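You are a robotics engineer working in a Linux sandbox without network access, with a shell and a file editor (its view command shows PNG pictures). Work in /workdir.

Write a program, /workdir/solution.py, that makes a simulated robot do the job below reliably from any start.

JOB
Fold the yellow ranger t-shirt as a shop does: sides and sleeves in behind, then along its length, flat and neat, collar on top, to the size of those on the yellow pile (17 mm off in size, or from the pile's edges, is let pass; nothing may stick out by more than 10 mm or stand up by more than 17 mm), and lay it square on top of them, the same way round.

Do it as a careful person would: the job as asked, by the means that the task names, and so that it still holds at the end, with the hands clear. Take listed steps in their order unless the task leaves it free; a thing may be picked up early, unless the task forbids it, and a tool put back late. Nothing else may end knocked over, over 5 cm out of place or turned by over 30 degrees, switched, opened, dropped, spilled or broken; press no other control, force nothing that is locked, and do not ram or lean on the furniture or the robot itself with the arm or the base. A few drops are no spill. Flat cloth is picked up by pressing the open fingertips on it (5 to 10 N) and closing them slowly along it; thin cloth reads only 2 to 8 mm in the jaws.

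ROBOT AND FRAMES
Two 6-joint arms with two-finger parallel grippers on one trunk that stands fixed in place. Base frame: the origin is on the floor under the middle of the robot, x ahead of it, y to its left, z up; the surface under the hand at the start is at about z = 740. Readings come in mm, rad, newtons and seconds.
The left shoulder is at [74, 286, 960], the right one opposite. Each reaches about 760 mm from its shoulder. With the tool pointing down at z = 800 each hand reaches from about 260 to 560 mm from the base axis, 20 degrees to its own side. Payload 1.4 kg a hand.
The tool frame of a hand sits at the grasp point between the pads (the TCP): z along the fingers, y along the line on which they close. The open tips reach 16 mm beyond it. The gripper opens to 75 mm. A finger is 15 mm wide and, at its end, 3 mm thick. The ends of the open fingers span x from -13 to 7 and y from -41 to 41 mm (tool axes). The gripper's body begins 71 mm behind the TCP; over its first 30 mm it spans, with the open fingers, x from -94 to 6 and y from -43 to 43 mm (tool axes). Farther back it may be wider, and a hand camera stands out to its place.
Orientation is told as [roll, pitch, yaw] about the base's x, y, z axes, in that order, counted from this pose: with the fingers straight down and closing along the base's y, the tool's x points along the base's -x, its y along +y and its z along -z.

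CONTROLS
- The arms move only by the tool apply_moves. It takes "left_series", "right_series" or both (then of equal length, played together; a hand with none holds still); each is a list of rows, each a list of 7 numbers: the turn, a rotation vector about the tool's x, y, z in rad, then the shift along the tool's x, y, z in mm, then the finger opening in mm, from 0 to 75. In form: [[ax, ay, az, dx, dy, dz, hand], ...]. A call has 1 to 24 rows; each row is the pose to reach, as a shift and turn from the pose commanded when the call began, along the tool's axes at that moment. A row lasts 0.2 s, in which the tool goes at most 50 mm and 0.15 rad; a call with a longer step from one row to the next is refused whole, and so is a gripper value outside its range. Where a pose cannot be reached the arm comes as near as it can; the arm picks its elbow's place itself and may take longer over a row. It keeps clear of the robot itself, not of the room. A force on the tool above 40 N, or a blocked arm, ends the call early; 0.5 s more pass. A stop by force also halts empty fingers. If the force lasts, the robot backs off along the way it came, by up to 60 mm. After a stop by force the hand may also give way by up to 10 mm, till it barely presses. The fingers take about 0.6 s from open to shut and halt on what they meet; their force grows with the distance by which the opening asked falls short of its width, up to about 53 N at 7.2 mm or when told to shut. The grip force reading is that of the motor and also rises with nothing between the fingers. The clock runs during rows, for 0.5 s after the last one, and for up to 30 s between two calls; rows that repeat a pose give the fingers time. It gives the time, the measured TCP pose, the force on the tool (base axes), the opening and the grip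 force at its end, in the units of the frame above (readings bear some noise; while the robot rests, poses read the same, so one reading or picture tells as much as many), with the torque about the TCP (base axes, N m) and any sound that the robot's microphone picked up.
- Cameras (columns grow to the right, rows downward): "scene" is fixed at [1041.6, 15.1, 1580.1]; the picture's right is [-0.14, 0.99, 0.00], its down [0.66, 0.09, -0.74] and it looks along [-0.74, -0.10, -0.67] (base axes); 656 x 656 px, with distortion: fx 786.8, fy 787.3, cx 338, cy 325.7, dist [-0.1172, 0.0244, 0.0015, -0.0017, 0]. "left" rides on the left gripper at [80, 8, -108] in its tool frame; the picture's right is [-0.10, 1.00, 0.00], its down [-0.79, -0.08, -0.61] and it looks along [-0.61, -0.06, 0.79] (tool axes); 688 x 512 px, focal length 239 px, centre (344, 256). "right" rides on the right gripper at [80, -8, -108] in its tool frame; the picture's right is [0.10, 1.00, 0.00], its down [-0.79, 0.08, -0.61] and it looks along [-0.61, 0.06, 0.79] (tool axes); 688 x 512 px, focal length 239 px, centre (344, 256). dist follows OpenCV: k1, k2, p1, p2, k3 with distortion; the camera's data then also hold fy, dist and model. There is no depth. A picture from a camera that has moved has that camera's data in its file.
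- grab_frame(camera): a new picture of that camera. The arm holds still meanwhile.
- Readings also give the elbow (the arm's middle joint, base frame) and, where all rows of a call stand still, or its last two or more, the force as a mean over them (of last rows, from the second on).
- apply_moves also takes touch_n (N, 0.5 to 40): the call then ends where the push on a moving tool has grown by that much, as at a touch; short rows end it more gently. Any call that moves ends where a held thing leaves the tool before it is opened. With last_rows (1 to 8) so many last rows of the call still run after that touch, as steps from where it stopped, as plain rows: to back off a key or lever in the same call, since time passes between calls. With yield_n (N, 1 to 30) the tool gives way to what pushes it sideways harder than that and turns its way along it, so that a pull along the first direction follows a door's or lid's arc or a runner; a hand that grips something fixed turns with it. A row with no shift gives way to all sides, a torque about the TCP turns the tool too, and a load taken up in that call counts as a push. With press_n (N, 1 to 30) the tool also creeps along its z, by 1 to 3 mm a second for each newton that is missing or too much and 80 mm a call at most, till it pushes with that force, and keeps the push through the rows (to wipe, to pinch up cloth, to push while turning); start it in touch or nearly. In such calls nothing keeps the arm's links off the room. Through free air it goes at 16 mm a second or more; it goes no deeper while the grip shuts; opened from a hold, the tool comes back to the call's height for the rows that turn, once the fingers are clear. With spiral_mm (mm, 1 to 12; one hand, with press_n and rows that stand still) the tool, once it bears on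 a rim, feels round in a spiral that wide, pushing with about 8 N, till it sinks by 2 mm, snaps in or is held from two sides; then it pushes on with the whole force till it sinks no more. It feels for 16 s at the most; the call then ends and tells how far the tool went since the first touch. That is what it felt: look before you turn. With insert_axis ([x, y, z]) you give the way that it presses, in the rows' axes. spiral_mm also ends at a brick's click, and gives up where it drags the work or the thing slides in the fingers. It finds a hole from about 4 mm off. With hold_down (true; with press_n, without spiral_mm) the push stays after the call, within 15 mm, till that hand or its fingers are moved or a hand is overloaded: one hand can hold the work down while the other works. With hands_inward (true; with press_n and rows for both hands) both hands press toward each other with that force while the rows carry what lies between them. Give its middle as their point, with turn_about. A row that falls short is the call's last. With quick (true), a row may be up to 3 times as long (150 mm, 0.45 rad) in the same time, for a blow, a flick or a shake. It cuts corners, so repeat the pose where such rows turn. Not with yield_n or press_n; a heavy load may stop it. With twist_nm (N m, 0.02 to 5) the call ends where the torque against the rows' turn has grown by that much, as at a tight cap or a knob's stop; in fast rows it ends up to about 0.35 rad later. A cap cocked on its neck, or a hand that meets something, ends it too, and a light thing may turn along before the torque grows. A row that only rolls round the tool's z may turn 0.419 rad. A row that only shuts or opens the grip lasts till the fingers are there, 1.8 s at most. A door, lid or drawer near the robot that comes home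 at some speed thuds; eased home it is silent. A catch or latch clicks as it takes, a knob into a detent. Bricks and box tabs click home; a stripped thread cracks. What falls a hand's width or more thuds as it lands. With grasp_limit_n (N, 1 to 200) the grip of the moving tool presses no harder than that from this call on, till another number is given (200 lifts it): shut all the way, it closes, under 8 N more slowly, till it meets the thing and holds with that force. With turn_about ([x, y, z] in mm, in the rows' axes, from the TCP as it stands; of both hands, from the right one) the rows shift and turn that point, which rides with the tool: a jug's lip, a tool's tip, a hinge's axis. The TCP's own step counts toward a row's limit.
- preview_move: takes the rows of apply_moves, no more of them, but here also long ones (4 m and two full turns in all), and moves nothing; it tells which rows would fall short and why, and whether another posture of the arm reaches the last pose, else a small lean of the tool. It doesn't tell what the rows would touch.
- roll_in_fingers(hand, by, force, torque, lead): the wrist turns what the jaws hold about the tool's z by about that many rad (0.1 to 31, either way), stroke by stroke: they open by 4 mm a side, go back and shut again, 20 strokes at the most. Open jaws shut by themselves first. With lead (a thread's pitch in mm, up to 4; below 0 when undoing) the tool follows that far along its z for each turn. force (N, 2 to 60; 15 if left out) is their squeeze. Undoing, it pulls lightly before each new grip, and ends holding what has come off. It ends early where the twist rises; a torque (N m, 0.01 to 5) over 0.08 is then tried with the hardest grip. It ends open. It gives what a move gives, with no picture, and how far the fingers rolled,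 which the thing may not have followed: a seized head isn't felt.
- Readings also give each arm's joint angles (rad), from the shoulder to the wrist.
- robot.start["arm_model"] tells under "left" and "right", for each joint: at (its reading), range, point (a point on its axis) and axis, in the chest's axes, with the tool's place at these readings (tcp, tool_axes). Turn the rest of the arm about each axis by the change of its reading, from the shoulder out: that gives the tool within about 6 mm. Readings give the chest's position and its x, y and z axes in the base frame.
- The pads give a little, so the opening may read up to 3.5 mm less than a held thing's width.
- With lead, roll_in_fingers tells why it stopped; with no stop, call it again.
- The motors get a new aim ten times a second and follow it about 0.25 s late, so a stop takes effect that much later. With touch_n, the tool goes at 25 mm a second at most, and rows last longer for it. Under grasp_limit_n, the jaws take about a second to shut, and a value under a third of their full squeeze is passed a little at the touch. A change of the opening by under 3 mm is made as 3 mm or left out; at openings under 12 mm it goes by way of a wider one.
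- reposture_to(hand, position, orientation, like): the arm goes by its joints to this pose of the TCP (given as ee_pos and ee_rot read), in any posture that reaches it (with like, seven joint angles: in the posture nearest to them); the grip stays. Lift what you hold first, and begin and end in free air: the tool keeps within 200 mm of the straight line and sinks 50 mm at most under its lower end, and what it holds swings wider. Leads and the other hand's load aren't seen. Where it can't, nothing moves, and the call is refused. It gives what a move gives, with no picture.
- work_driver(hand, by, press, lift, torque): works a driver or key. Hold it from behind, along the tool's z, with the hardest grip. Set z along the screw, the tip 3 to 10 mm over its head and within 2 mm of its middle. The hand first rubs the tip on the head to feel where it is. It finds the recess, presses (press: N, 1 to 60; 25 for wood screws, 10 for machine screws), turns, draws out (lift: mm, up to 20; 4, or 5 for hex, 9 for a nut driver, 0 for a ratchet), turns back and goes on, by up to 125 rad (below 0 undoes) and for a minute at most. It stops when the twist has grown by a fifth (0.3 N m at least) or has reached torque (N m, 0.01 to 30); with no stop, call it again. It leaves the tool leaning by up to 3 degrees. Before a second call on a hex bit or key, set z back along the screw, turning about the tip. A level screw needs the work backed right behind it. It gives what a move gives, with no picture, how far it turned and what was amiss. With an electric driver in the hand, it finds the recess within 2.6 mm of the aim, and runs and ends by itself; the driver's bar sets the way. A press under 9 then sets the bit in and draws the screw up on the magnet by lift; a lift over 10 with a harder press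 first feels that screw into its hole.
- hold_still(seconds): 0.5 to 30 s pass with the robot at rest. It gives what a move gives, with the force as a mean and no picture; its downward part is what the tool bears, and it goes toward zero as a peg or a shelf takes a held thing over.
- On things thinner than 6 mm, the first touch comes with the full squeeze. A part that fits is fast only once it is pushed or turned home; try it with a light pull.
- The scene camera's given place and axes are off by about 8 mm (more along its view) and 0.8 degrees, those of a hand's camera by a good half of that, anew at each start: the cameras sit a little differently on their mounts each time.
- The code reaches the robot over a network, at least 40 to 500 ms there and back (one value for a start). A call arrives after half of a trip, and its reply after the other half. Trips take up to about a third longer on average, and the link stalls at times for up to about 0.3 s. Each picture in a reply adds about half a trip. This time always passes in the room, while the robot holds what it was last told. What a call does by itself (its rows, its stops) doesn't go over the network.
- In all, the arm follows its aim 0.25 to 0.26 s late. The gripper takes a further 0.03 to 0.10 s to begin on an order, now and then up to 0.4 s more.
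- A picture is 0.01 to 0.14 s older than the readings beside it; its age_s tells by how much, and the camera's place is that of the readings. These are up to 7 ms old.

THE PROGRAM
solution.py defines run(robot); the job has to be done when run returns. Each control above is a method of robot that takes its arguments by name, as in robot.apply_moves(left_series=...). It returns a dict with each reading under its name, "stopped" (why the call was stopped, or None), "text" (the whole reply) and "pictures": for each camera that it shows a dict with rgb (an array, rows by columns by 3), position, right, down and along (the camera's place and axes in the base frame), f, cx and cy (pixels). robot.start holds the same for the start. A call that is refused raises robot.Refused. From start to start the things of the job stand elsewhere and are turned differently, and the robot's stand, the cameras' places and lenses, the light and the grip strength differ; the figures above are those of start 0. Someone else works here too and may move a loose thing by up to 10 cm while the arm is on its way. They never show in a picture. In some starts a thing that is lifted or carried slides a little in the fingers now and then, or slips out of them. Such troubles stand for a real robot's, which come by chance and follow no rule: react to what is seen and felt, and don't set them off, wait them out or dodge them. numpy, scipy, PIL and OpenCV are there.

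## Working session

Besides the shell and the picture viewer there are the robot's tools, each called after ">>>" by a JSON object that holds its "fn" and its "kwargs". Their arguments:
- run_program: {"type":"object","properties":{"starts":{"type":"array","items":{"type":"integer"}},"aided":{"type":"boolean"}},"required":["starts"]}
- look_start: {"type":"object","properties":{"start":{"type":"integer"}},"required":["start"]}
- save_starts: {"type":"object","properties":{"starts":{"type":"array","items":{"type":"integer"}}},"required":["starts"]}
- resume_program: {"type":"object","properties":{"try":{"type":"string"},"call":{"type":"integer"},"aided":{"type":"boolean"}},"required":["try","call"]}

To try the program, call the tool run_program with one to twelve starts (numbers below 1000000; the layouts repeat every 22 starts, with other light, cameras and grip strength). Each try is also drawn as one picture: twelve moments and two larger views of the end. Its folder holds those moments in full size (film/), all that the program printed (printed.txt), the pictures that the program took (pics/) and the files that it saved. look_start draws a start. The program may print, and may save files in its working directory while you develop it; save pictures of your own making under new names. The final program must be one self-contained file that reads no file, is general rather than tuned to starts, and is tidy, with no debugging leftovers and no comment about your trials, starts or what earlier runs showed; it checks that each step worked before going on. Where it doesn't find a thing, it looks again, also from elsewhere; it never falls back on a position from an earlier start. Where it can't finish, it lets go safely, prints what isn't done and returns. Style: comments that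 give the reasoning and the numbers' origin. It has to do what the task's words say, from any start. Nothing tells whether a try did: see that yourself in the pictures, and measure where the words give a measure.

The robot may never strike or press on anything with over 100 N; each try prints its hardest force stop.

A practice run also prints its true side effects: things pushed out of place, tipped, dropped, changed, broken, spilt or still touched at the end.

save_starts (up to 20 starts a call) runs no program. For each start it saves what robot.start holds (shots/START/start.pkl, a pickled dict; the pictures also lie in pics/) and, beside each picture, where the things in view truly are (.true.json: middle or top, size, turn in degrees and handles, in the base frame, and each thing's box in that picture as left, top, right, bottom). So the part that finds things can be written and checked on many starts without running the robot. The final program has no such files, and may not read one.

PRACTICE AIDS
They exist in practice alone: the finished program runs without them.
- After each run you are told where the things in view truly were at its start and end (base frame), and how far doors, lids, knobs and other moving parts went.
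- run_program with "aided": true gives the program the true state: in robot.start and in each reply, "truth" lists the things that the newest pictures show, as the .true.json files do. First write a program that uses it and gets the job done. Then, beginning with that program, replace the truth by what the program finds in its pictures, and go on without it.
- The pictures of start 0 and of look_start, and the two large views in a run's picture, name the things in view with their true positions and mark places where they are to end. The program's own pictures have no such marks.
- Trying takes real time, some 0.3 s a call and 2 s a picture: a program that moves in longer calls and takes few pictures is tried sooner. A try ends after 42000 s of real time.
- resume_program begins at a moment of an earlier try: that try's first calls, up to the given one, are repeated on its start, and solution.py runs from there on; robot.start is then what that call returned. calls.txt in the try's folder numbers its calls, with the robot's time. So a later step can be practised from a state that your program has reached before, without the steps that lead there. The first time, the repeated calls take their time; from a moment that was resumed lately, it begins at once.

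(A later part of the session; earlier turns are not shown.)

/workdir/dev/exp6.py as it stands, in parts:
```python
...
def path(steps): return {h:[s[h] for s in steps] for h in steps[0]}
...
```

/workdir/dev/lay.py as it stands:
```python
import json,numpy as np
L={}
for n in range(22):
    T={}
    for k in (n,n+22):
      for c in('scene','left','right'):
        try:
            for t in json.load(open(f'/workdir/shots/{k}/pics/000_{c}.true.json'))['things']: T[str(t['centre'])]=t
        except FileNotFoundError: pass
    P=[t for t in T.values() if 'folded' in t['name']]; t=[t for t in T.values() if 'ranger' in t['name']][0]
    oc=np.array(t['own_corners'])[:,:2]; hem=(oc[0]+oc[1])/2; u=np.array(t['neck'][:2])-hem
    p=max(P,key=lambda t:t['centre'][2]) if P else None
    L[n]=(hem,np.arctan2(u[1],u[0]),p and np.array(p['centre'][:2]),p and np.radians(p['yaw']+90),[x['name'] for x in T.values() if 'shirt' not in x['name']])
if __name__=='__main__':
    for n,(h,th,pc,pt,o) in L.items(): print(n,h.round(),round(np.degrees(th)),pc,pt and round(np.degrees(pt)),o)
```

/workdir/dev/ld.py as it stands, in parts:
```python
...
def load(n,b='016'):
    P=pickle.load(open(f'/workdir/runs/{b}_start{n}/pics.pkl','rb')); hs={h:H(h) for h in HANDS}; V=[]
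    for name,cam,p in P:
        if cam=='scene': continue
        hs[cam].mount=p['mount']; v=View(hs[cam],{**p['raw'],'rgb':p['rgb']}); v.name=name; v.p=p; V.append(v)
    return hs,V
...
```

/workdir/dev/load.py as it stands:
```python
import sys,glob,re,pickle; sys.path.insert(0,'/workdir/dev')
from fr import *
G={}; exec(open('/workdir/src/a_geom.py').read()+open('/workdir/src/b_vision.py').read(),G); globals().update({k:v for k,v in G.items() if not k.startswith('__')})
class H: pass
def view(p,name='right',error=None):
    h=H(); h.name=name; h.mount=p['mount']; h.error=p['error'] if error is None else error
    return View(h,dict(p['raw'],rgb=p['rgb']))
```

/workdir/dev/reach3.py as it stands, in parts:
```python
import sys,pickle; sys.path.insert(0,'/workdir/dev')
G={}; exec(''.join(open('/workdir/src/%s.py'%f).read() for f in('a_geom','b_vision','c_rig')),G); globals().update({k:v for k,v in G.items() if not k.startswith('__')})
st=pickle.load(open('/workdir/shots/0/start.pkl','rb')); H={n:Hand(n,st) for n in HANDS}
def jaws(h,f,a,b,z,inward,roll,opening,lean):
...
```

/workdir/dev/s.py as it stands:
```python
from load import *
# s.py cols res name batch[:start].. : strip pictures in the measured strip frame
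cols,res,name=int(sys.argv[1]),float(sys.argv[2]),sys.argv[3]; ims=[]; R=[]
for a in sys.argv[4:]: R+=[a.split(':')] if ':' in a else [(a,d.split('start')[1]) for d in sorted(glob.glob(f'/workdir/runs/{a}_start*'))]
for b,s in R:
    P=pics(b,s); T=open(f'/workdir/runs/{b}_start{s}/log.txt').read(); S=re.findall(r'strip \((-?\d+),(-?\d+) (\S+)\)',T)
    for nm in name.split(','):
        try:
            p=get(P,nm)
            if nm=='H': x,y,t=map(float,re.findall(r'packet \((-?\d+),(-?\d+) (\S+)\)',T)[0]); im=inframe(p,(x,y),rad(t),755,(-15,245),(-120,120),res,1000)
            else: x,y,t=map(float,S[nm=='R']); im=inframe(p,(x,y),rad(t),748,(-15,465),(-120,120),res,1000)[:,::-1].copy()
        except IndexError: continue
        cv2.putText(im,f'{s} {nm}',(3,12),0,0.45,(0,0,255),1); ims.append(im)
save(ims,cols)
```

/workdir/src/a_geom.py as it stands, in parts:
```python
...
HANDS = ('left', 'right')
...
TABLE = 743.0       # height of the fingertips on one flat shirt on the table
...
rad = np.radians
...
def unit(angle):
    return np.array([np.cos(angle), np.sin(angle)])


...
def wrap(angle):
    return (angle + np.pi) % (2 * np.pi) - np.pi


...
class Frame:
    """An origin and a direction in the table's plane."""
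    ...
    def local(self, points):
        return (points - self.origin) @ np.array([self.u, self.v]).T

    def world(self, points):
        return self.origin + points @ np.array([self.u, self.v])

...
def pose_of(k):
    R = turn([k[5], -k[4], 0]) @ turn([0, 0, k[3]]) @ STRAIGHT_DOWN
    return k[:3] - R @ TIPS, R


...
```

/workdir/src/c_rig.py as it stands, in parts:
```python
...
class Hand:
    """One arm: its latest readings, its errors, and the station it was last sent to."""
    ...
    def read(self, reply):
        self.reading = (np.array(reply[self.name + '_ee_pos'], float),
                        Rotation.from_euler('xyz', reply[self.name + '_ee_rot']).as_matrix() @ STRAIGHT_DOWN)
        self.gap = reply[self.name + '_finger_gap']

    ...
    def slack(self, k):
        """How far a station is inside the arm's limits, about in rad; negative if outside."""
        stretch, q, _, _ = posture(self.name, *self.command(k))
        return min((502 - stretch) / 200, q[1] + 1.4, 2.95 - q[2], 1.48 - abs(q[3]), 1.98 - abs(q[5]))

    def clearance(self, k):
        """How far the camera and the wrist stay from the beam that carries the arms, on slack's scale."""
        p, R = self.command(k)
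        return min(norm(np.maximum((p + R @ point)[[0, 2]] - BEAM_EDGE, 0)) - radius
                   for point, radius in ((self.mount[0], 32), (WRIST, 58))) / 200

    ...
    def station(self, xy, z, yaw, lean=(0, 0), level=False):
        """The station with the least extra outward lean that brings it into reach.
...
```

>>> {"fn": "run_program", "kwargs": {"starts": [4415,4444,4459,4453,4475], "aided": true}}

```text
start 4415: the program ran to its end; ended at 111 s after 97 calls; force stops 0; side effects: none; picture: runs/032_start4415/film.png
truly, at the start (base frame, mm): yellow ranger t-shirt middle [418.0, -136.0, 742.0], its own corners (two of the hem, then the upper outer ends) [[179.0, 20.0, 742.0], [194.0, -313.0, 742.0], [544.0, -383.0, 743.0], [521.0, 122.0, 743.0]], the middle of its top edge [621.0, -127.0, 742.0], 100% lying open; folded yellow t-shirt middle [389.0, -618.0, 792.0], turned -71.0 degrees; folded yellow t-shirt middle [400.0, -617.0, 771.0], turned -70.0 degrees; folded yellow t-shirt middle [393.0, -612.0, 750.0], turned -72.0 degrees
truly, at the end (base frame, mm): yellow ranger t-shirt middle [418.0, -136.0, 742.0], its own corners (two of the hem, then the upper outer ends) [[179.0, 20.0, 742.0], [194.0, -313.0, 742.0], [544.0, -383.0, 743.0], [521.0, 122.0, 743.0]], the middle of its top edge [621.0, -127.0, 742.0], 100% lying open; folded yellow t-shirt middle [383.0, -651.0, 792.0], turned -58.0 degrees; folded yellow t-shirt middle [393.0, -651.0, 771.0], turned -57.0 degrees; folded yellow t-shirt middle [385.0, -650.0, 750.0], turned -60.0 degrees

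start 4444: the program ran to its end; ended at 135 s after 97 calls; force stops 0; side effects: none; picture: runs/032_start4444/film.png
truly, at the start (base frame, mm): yellow ranger t-shirt middle [431.0, -85.0, 742.0], its own corners (two of the hem, then the upper outer ends) [[186.0, 62.0, 742.0], [214.0, -270.0, 742.0], [566.0, -327.0, 743.0], [524.0, 176.0, 743.0]], the middle of its top edge [633.0, -68.0, 742.0], 100% lying open; folded yellow t-shirt middle [354.0, -588.0, 792.0], turned -120.0 degrees; folded yellow t-shirt middle [359.0, -590.0, 771.0], turned -119.0 degrees; folded yellow t-shirt middle [356.0, -583.0, 750.0], turned -122.0 degrees
truly, at the end (base frame, mm): yellow ranger t-shirt middle [431.0, -85.0, 742.0], its own corners (two of the hem, then the upper outer ends) [[186.0, 62.0, 742.0], [214.0, -270.0, 742.0], [566.0, -327.0, 743.0], [524.0, 176.0, 743.0]], the middle of its top edge [633.0, -68.0, 742.0], 100% lying open; folded yellow t-shirt middle [362.0, -586.0, 792.0], turned -125.0 degrees; folded yellow t-shirt middle [366.0, -589.0, 771.0], turned -123.0 degrees; folded yellow t-shirt middle [360.0, -586.0, 750.0], turned -123.0 degrees

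start 4459: the program ran to its end; ended at 106 s after 96 calls; force stops 0; side effects: ranger pile was pushed out of place; picture: runs/032_start4459/film.png
truly, at the start (base frame, mm): yellow ranger t-shirt middle [418.0, -136.0, 742.0], its own corners (two of the hem, then the upper outer ends) [[179.0, 20.0, 742.0], [194.0, -313.0, 742.0], [544.0, -383.0, 743.0], [521.0, 121.0, 743.0]], the middle of its top edge [621.0, -127.0, 742.0], 100% lying open; folded yellow t-shirt middle [389.0, -618.0, 792.0], turned -71.0 degrees; folded yellow t-shirt middle [400.0, -617.0, 771.0], turned -70.0 degrees; folded yellow t-shirt middle [393.0, -612.0, 750.0], turned -72.0 degrees
truly, at the end (base frame, mm): yellow ranger t-shirt middle [418.0, -136.0, 742.0], its own corners (two of the hem, then the upper outer ends) [[179.0, 20.0, 742.0], [194.0, -313.0, 742.0], [544.0, -383.0, 743.0], [521.0, 121.0, 743.0]], the middle of its top edge [621.0, -127.0, 742.0], 100% lying open; folded yellow t-shirt middle [388.0, -659.0, 792.0], turned -60.0 degrees; folded yellow t-shirt middle [402.0, -676.0, 771.0], turned -59.0 degrees; folded yellow t-shirt middle [395.0, -674.0, 750.0], turned -62.0 degrees

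start 4453: the program ran to its end; ended at 124 s after 94 calls; force stops 0; side effects: none; picture: runs/032_start4453/film.png
truly, at the start (base frame, mm): yellow ranger t-shirt middle [489.0, -21.0, 742.0], its own corners (two of the hem, then the upper outer ends) [[314.0, 205.0, 742.0], [220.0, -115.0, 742.0], [527.0, -295.0, 743.0], [671.0, 188.0, 743.0]], the middle of its top edge [683.0, -79.0, 742.0], 100% lying open; folded yellow t-shirt middle [500.0, -496.0, 792.0], turned -112.0 degrees
truly, at the end (base frame, mm): yellow ranger t-shirt middle [489.0, -21.0, 742.0], its own corners (two of the hem, then the upper outer ends) [[314.0, 205.0, 742.0], [220.0, -115.0, 742.0], [527.0, -295.0, 743.0], [671.0, 188.0, 743.0]], the middle of its top edge [683.0, -79.0, 742.0], 100% lying open; folded yellow t-shirt middle [497.0, -488.0, 792.0], turned -113.0 degrees; folded yellow t-shirt middle [505.0, -494.0, 771.0], turned -112.0 degrees; folded yellow t-shirt middle [501.0, -485.0, 750.0], turned -115.0 degrees

start 4475: the program ran to its end; ended at 121 s after 93 calls; force stops 0; side effects: none; picture: runs/032_start4475/film.png
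truly, at the start (base frame, mm): yellow ranger t-shirt middle [489.0, -21.0, 742.0], its own corners (two of the hem, then the upper outer ends) [[314.0, 205.0, 742.0], [220.0, -115.0, 742.0], [527.0, -295.0, 743.0], [671.0, 188.0, 743.0]], the middle of its top edge [683.0, -79.0, 742.0], 100% lying open; folded yellow t-shirt middle [500.0, -496.0, 792.0], turned -112.0 degrees; folded yellow t-shirt middle [507.0, -500.0, 771.0], turned -111.0 degrees; folded yellow t-shirt middle [503.0, -491.0, 750.0], turned -114.0 degrees
truly, at the end (base frame, mm): yellow ranger t-shirt middle [489.0, -21.0, 742.0], its own corners (two of the hem, then the upper outer ends) [[314.0, 205.0, 742.0], [220.0, -115.0, 742.0], [527.0, -295.0, 743.0], [671.0, 188.0, 743.0]], the middle of its top edge [683.0, -79.0, 742.0], 100% lying open; folded yellow t-shirt middle [499.0, -493.0, 792.0], turned -112.0 degrees; folded yellow t-shirt middle [507.0, -499.0, 771.0], turned -111.0 degrees; folded yellow t-shirt middle [504.0, -490.0, 750.0], turned -114.0 degrees
```

```bash
cd /workdir; for d in runs/032*; do echo == $d; grep -h "PILE\|stopped\|PATH\|Error\|REFUSED" $d/log.txt | cut -c12-120 | sed 's/\.0//g; s/\], /] /g'; done
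```

```text
== runs/032_start4415
 PILE start (393,-612 18) [([-6, -4] 1), ([5, -7] 2)]
 PILE N24 (389,-581 19) [([-4, -4] 1), ([6, -7] 2)]
 PILE N24 (397,-644 18) [([-5, -4] 2), ([5, -7] 3)]
 PILE N17 (391,-608 19) [([-5, -3] 2), ([5, -7] 3)]
 PILE N17 (394,-640 19) [([-5, -3] 1), ([5, -7] 2)]
 PILE N12 (386,-601 19) [([-5, -3] 1), ([5, -7] 2)]
 PILE N12 (394,-642 18) [([-6, -4] 2), ([6, -7] 3)]
 PILE N8 (386,-605 19) [([-5, -3] 2), ([5, -7] 3)]
 PILE N8 (395,-651 20) [([-5, -1] 2), ([5, -6] 3)]
 PILE N5 (385,-610 19) [([-5, -3] 1), ([6, -7] 3)]
 PILE N5 (385,-650 30) [([-2, 0] 2), ([6, -5] 3)]
== runs/032_start4444
 PILE start (356,-583 -32) [([1, -5] 2), ([6, -4] 3)]
 PILE N24 (353,-548 -31) [([0, -6] 1), ([7, -5] 3)]
 PILE N24 (354,-582 -32) [([0, -6] 2), ([6, -4] 3)]
 PILE N17 (349,-546 -31) [([1, -7] 1), ([7, -5] 2)]
 PILE N17 (355,-580 -32) [([1, -7] 1), ([6, -4] 3)]
 PILE N12 (348,-541 -31) [([1, -7] 1), ([7, -5] 2)]
 PILE N12 (356,-580 -32) [([1, -7] 2), ([6, -4] 3)]
 PILE N8 (348,-542 -31) [([1, 2] -2), ([7, 2] 0)]
 PILE N8 (358,-584 -31) [([1, 2] -2), ([6, 1] 0)]
 PILE N5 (349,-545 -32) [([1, 2] -2), ([6, 1] 0)]
 PILE N5 (360,-586 -33) [([2, 1] -2), ([7, 1] 0)]
== runs/032_start4453
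 PILE start (503,-491 -24) [([-1, -6] 2), ([7, -7] 3)]
 PILE N24 (494,-448 -24) [([-1, -5] 2), ([7, -7] 3)]
 PILE N24 (500,-486 -24) [([-2, -4] 1), ([7, -7] 2)]
 PILE N17 (493,-445 -24) [([-2, -5] 2), ([7, -7] 3)]
 PILE N17 (499,-483 -24) [([-2, -5] 1), ([8, -8] 3)]
 PILE N12 (491,-443 -24) [([-2, -4] 2), ([7, -7] 3)]
 PILE N12 (500,-480 -24) [([-3, -6] 2), ([6, -7] 3)]
 PILE N8 (490,-440 -24) [([-2, -4] 2), ([7, -7] 3)]
 PILE N8 (500,-482 -24) [([-3, -5] 1), ([7, -7] 2)]
 PILE N5 (492,-443 -24) [([-3, -5] 2), ([7, -7] 3)]
 PILE N5 (501,-485 -25) [([-2, -4] 2), ([7, -6] 3)]
== runs/032_start4459
 PILE start (393,-612 18) [([-6, -4] 1), ([5, -7] 2)]
 PILE N24 (391,-601 18) [([-1, 12] 2), ([5, -7] 2)]
 PILE N24 (397,-664 17) [([-1, 11] 2), ([6, -7] 3)]
 PILE N17 (391,-628 18) [([-1, 12] 2), ([5, -7] 3)]
 PILE N17 (395,-662 18) [([-1, 12] 2), ([6, -7] 2)]
 PILE N12 (388,-623 19) [([-1, 12] 2), ([5, -7] 2)]
 PILE N12 (396,-663 18) [([-2, 12] 2), ([5, -7] 3)]
 PILE N8 (388,-626 18) [([-2, 13] 3), ([5, -7] 3)]
 PILE N8 (396,-671 22) [([-1, 16] 2), ([5, -6] 2)]
 PILE N5 (388,-633 20) [([-2, 15] 2), ([5, -7] 3)]
 PILE N5 (395,-674 28) [([1, 17] 2), ([5, -5] 3)]
== runs/032_start4475
 PILE start (503,-491 -24) [([-1, -6] 2), ([7, -7] 3)]
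 PILE N24 (496,-448 -23) [([-1, -5] 1), ([7, -7] 3)]
 PILE N24 (501,-485 -23) [([-3, -4] 1), ([7, -7] 2)]
 PILE N17 (495,-445 -23) [([-3, -4] 2), ([7, -7] 3)]
 PILE N17 (501,-483 -23) [([-3, -4] 1), ([7, -7] 2)]
 PILE N12 (494,-444 -23) [([-3, -4] 1), ([7, -7] 2)]
 PILE N12 (502,-481 -24) [([-2, -5] 2), ([7, -7] 3)]
 PILE N8 (494,-440 -23) [([-2, -5] 1), ([8, -8] 2)]
 PILE N8 (502,-483 -24) [([-2, -5] 2), ([7, -7] 3)]
 PILE N5 (493,-446 -24) [([-2, -4] 2), ([8, -8] 3)]
 PILE N5 (504,-490 -24) [([-3, -5] 2), ([6, -7] 3)]
```

```bash
cd /workdir; ls runs/029_start4305/film | head -20; python3 - <<'E'
import cv2,glob,numpy as np
ims=[]
for r in ('028_start4282','028_start4165','028_start4213'):
    for f in sorted(glob.glob(f'/workdir/runs/{r}/film/*'))[:12]:
        im=cv2.imread(f); ims.append(cv2.resize(im,(220,220)))
M=np.vstack([np.hstack(ims[i:i+6]) for i in range(0,36,6)]); cv2.imwrite('/workdir/dev/m.png',M); print(im.shape)
E
```

```text
00_0s.png
01_6s.png
02_12s.png
03_19s.png
04_25s.png
05_30s.png
06_30s.png
07_37s.png
08_43s.png
09_49s.png
10_56s.png
11_59s.png
(400, 640, 3)
```

View /workdir/dev/m.png

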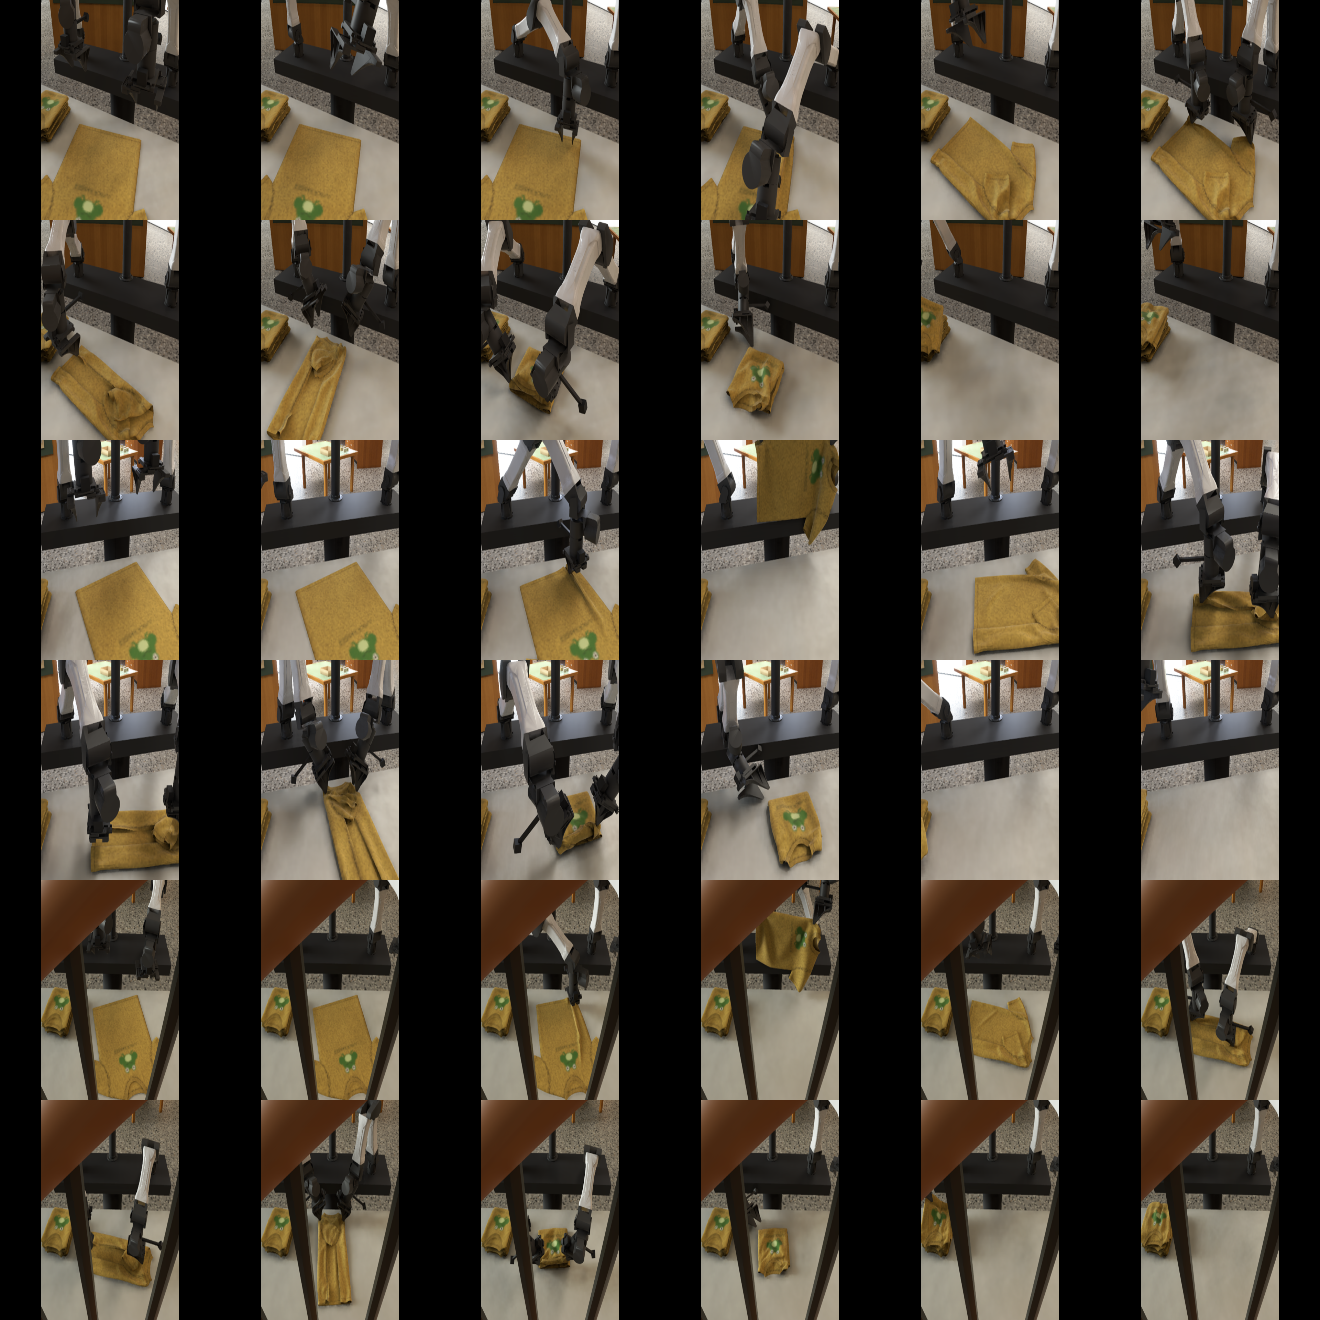

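```bash
cd /workdir; python3 - <<'E'
import cv2,glob,numpy as np
def c(r,i,x,y):
    im=cv2.imread(sorted(glob.glob(f'/workdir/runs/{r}/film/*'))[i]); im=im[y:y+170,x:x+200]
    return cv2.resize((255*(im/255.)**0.5).astype(np.uint8),None,fx=2.5,fy=2.5,interpolation=cv2.INTER_CUBIC)
cv2.imwrite('/workdir/dev/m.png',np.hstack([c('028_start4165',5,240,170),c('028_start4213',5,330,170),c('028_start4165',6,130,160)]))
E
```

```text
(no output)
```

View /workdir/dev/m.png

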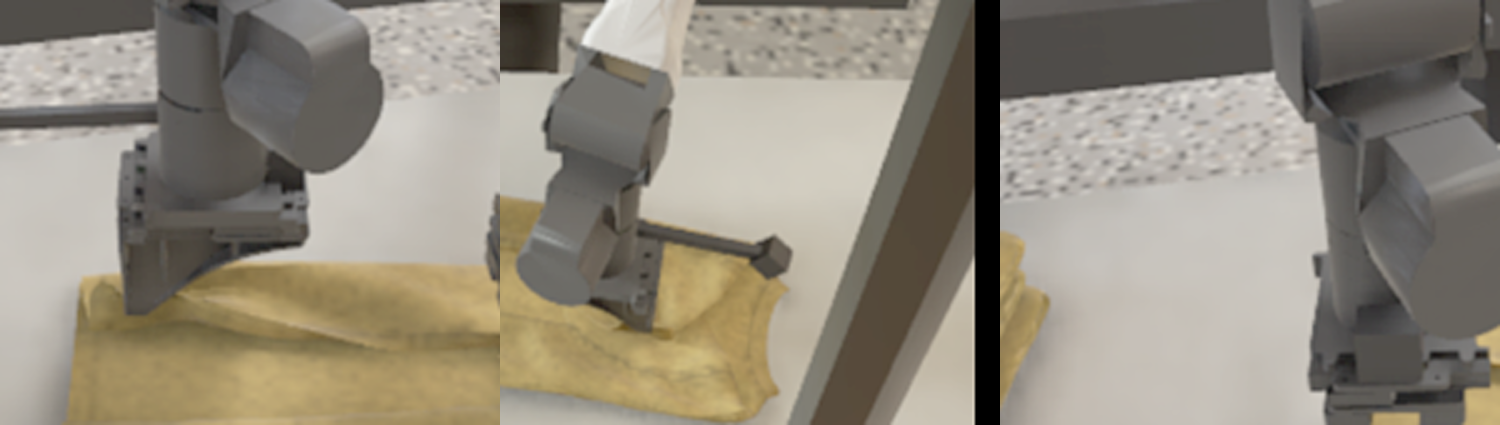

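```bash
cd /workdir; cat > dev/dock.py <<'E'
import sys,pickle,time; sys.path.insert(0,'/workdir/dev')
from lay import L
G={}; exec(''.join(open('/workdir/src/%s.py'%f).read() for f in('a_geom','b_vision','c_rig')),G); globals().update({k:v for k,v in G.items() if not k.startswith('__')})
st=pickle.load(open('/workdir/shots/0/start.pkl','rb')); H={n:Hand(n,st) for n in HANDS}; hand=H['right']
L[9]=(0,0,np.array([500.,-496]),rad(-22),0)
HALF=94.5
def between(start,end,share):
    swing=wrap(end.angle-start.angle); chord=Frame((0,0),(share-1)*swing/2).world(end.origin-start.origin)
    return Frame(start.origin+chord*share*np.sinc(share*swing/2/np.pi)/np.sinc(swing/2/np.pi),start.angle+share*swing)
def jaws(h,f,a,b,z,inward,opening,lean=rad(55)):
    d=f.angle-h.side*inward; k=np.r_[f.at(a-111,b*h.side),z,d+h.side*np.pi/2,unit(d)*lean]; y=pose_of(k)[1][:,1]; k[:3]+=y*np.sign(y[2])*opening/2; return k
def ease(h,ks): return min(min(h.slack(k),h.clearance(k)) for k in ks)
def lay(h,f,i): return ease(h,[jaws(h,f,172,62,812,i,35),jaws(h,f,172-60/np.tan(i),122,820,i,35),jaws(h,f,90,62,900,i,0)])
def pushing(start,end,face,flat,level=True):
    swing=wrap(end.angle-start.angle); along,across=Frame(start.origin,start.angle+swing/2).local(end.origin)
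    a0=(80**2*swing+face*HALF*along)/across; a=np.clip(a0-12,-55,55)
    def at(share,gap,z):
        now=between(start,end,share); lean=np.zeros(2)
        for _ in range(3):
            k=hand.station(now.at(a,face*(HALF+8+gap+55*max(0,face*lean@now.v))),z,now.angle+face*np.pi/2*(1 if flat else -1),-face*now.v*rad(0 if flat else 40),level); lean=k[4:]
        return k,np.degrees([lean@now.u,face*lean@now.v]).round()
    return a0,[at(0,18,TABLE+75),at(0,18,TABLE+5),at(0,0,TABLE+5),at(.5,0,TABLE+5),at(1,0,TABLE+5),at(1,25,TABLE+100)]
I=rad(float(sys.argv[1]))
for n,(_,_,pc,pt,_) in L.items():
    t=time.time(); home=Frame(pc,pt); C=[]
    for length,slip,swing in product(range(0,400,20),rad([0,-10,10,-20,20]),rad([0,-12,12,-24,24,-36,36,-48,48])):
        if abs(swing)>length/220 or (length==0 and slip): continue
        C.append((length+150*slip**2*4+100*swing**2*2,length,slip,swing,Frame(pc+length*unit(pt+swing/2+np.pi/2+slip),pt+swing)))
    for c,length,slip,swing,dock in sorted(C,key=lambda c:c[0]):
        if dock.origin[0]>min(pc[0],360)-1 and all(lay(h,dock,I)>0.05 for h in H.values()): break
    else: print(n,'none'); continue
    s='%2d %s -> %s len %d slip %d swing %d'%(n,home,dock,length,np.degrees(slip).round(),np.degrees(swing).round())
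    if length:
        a0,P=pushing(home,dock,-1,True); s+=' | out a %d e %.2f lean %s %s'%(a0,ease(hand,[k for k,_ in P]),P[1][1][1],P[2][1][1])
        for flat in(True,False): a0,P=pushing(dock,home,1,flat); s+=' | back %d e %.2f l %s'%(a0,ease(hand,[k for k,_ in P]),(P[0][1][1],P[4][1][1]))
    print(s.replace('np.float64',''),'t%.1f'%(time.time()-t))
E
python3 dev/dock.py 55
```

```text
 0 (354,-588 -30.0) -> (390,-331 -6.0) len 260 slip 10 swing 24 | out a 27 e 0.08 lean 0.0 0.0 | back -6 e 0.51 l ((0.0), (0.0)) | back -6 e 0.00 l ((-15.0), (-40.0)) t0.3
 1 (363,-487 29.0) -> (369,-367 5.0) len 120 slip -20 swing -24 | out a -58 e 0.10 lean 0.0 0.0 | back 10 e 0.01 l ((0.0), (-41.0)) | back 10 e 0.03 l ((-35.0), (-40.0)) t0.0
 2 (347,-488 -25.0) -> (353,-368 -1.0) len 120 slip 10 swing 24 | out a 39 e 0.41 lean 0.0 0.0 | back 6 e 0.57 l ((0.0), (0.0)) | back 6 e 0.01 l ((-29.0), (-33.0)) t0.1
 3 (442,-307 18.0) -> (430,-269 18.0) len 40 slip 0 swing 0 | out a 0 e 0.27 lean 0.0 0.0 | back 0 e 0.47 l ((0.0), (0.0)) | back 0 e 0.02 l ((-38.0), (-40.0)) t0.0
 4 (298,-412 -2.0) -> (299,-392 -2.0) len 20 slip 0 swing 0 | out a 0 e 0.41 lean 0.0 0.0 | back 0 e 0.44 l ((0.0), (0.0)) | back 0 e -0.03 l ((-29.0), (-40.0)) t0.1
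 5 (331,-508 15.0) -> (333,-388 3.0) len 120 slip -10 swing -12 | out a -28 e 0.21 lean 0.0 0.0 | back 5 e 0.00 l ((0.0), (-14.0)) | back 5 e 0.01 l ((-35.0), (-40.0)) t0.0
 6 (380,-442 -23.0) -> (399,-344 1.0) len 100 slip 0 swing 24 | out a 26 e 0.41 lean 0.0 0.0 | back 26 e 0.48 l ((0.0), (0.0)) | back 26 e 0.00 l ((-31.0), (-26.0)) t0.1
 7 (412,-484 -12.0) -> (402,-344 0.0) len 140 slip 10 swing 12 | out a 26 e 0.14 lean 0.0 0.0 | back -6 e 0.52 l ((0.0), (0.0)) | back -6 e 0.01 l ((-26.0), (-40.0)) t0.1
 8 (352,-470 5.0) -> (361,-370 5.0) len 100 slip -10 swing 0 | out a -16 e 0.36 lean 0.0 0.0 | back 16 e 0.24 l ((0.0), (0.0)) | back 16 e 0.00 l ((-38.0), (-40.0)) t0.0
 9 (500,-496 -22.0) -> (500,-236 2.0) len 260 slip 10 swing 24 | out a 27 e 0.01 lean 9.0 5.0 | back -6 e 0.07 l ((0.0), (0.0)) | back -6 e 0.00 l ((-15.0), (-35.0)) t0.4
10 (392,-473 -15.0) -> (398,-353 9.0) len 120 slip 0 swing 24 | out a 22 e 0.29 lean 0.0 0.0 | back 22 e 0.51 l ((0.0), (0.0)) | back 22 e 0.01 l ((-40.0), (-40.0)) t0.1
11 (376,-345 -11.0) -> (380,-325 -11.0) len 20 slip 0 swing 0 | out a 0 e 0.60 lean 0.0 0.0 | back 0 e 0.56 l ((0.0), (0.0)) | back 0 e 0.00 l ((-6.0), (-15.0)) t0.1
12 (441,-367 -5.0) -> (440,-307 7.0) len 60 slip 0 swing 12 | out a 22 e 0.27 lean 0.0 0.0 | back 22 e 0.40 l ((0.0), (0.0)) | back 22 e 0.00 l ((-33.0), (-35.0)) t0.0
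13 (450,-385 -1.0) -> (443,-305 11.0) len 80 slip 0 swing 12 | out a 16 e 0.22 lean 0.0 0.0 | back 16 e 0.45 l ((0.0), (0.0)) | back 16 e 0.02 l ((-38.0), (-40.0)) t0.0
14 (400,-286 6.0) -> (400,-286 6.0) len 0 slip 0 swing 0 t0.0
15 (389,-618 19.0) -> (375,-358 7.0) len 260 slip -10 swing -12 | out a -21 e 0.00 lean 23.0 18.0 | back 11 e -0.36 l ((0.0), (-37.0)) | back 11 e 0.01 l ((-38.0), (-40.0)) t0.2
16 (401,-419 -6.0) -> (401,-359 6.0) len 60 slip 0 swing 12 | out a 22 e 0.33 lean 0.0 0.0 | back 22 e 0.54 l ((0.0), (0.0)) | back 22 e 0.01 l ((-40.0), (-40.0)) t0.0
17 (420,-480 13.0) -> (403,-341 1.0) len 140 slip 0 swing -12 | out a -9 e 0.03 lean 0.0 0.0 | back -9 e 0.04 l ((0.0), (0.0)) | back -9 e 0.02 l ((-26.0), (-40.0)) t0.1
18 (343,-402 11.0) -> (348,-342 -1.0) len 60 slip -10 swing -12 | out a -39 e 0.46 lean 0.0 0.0 | back -6 e 0.37 l ((0.0), (0.0)) | back -6 e 0.02 l ((-19.0), (-40.0)) t0.0
19 (500,-491 -32.0) -> (518,-232 4.0) len 260 slip 10 swing 36 | out a 32 e 0.01 lean 0.0 0.0 | back 0 e 0.01 l ((0.0), (0.0)) | back 0 e 0.00 l ((-19.0), (-17.0)) t0.5
20 (494,-552 -13.0) -> (453,-295 11.0) len 260 slip 10 swing 24 | out a 27 e 0.00 lean 39.0 34.0 | back -6 e 0.19 l ((0.0), (0.0)) | back -6 e 0.02 l ((-35.0), (-40.0)) t0.4
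21 (362,-335 -9.0) -> (362,-335 -9.0) len 0 slip 0 swing 0 t0.0
```

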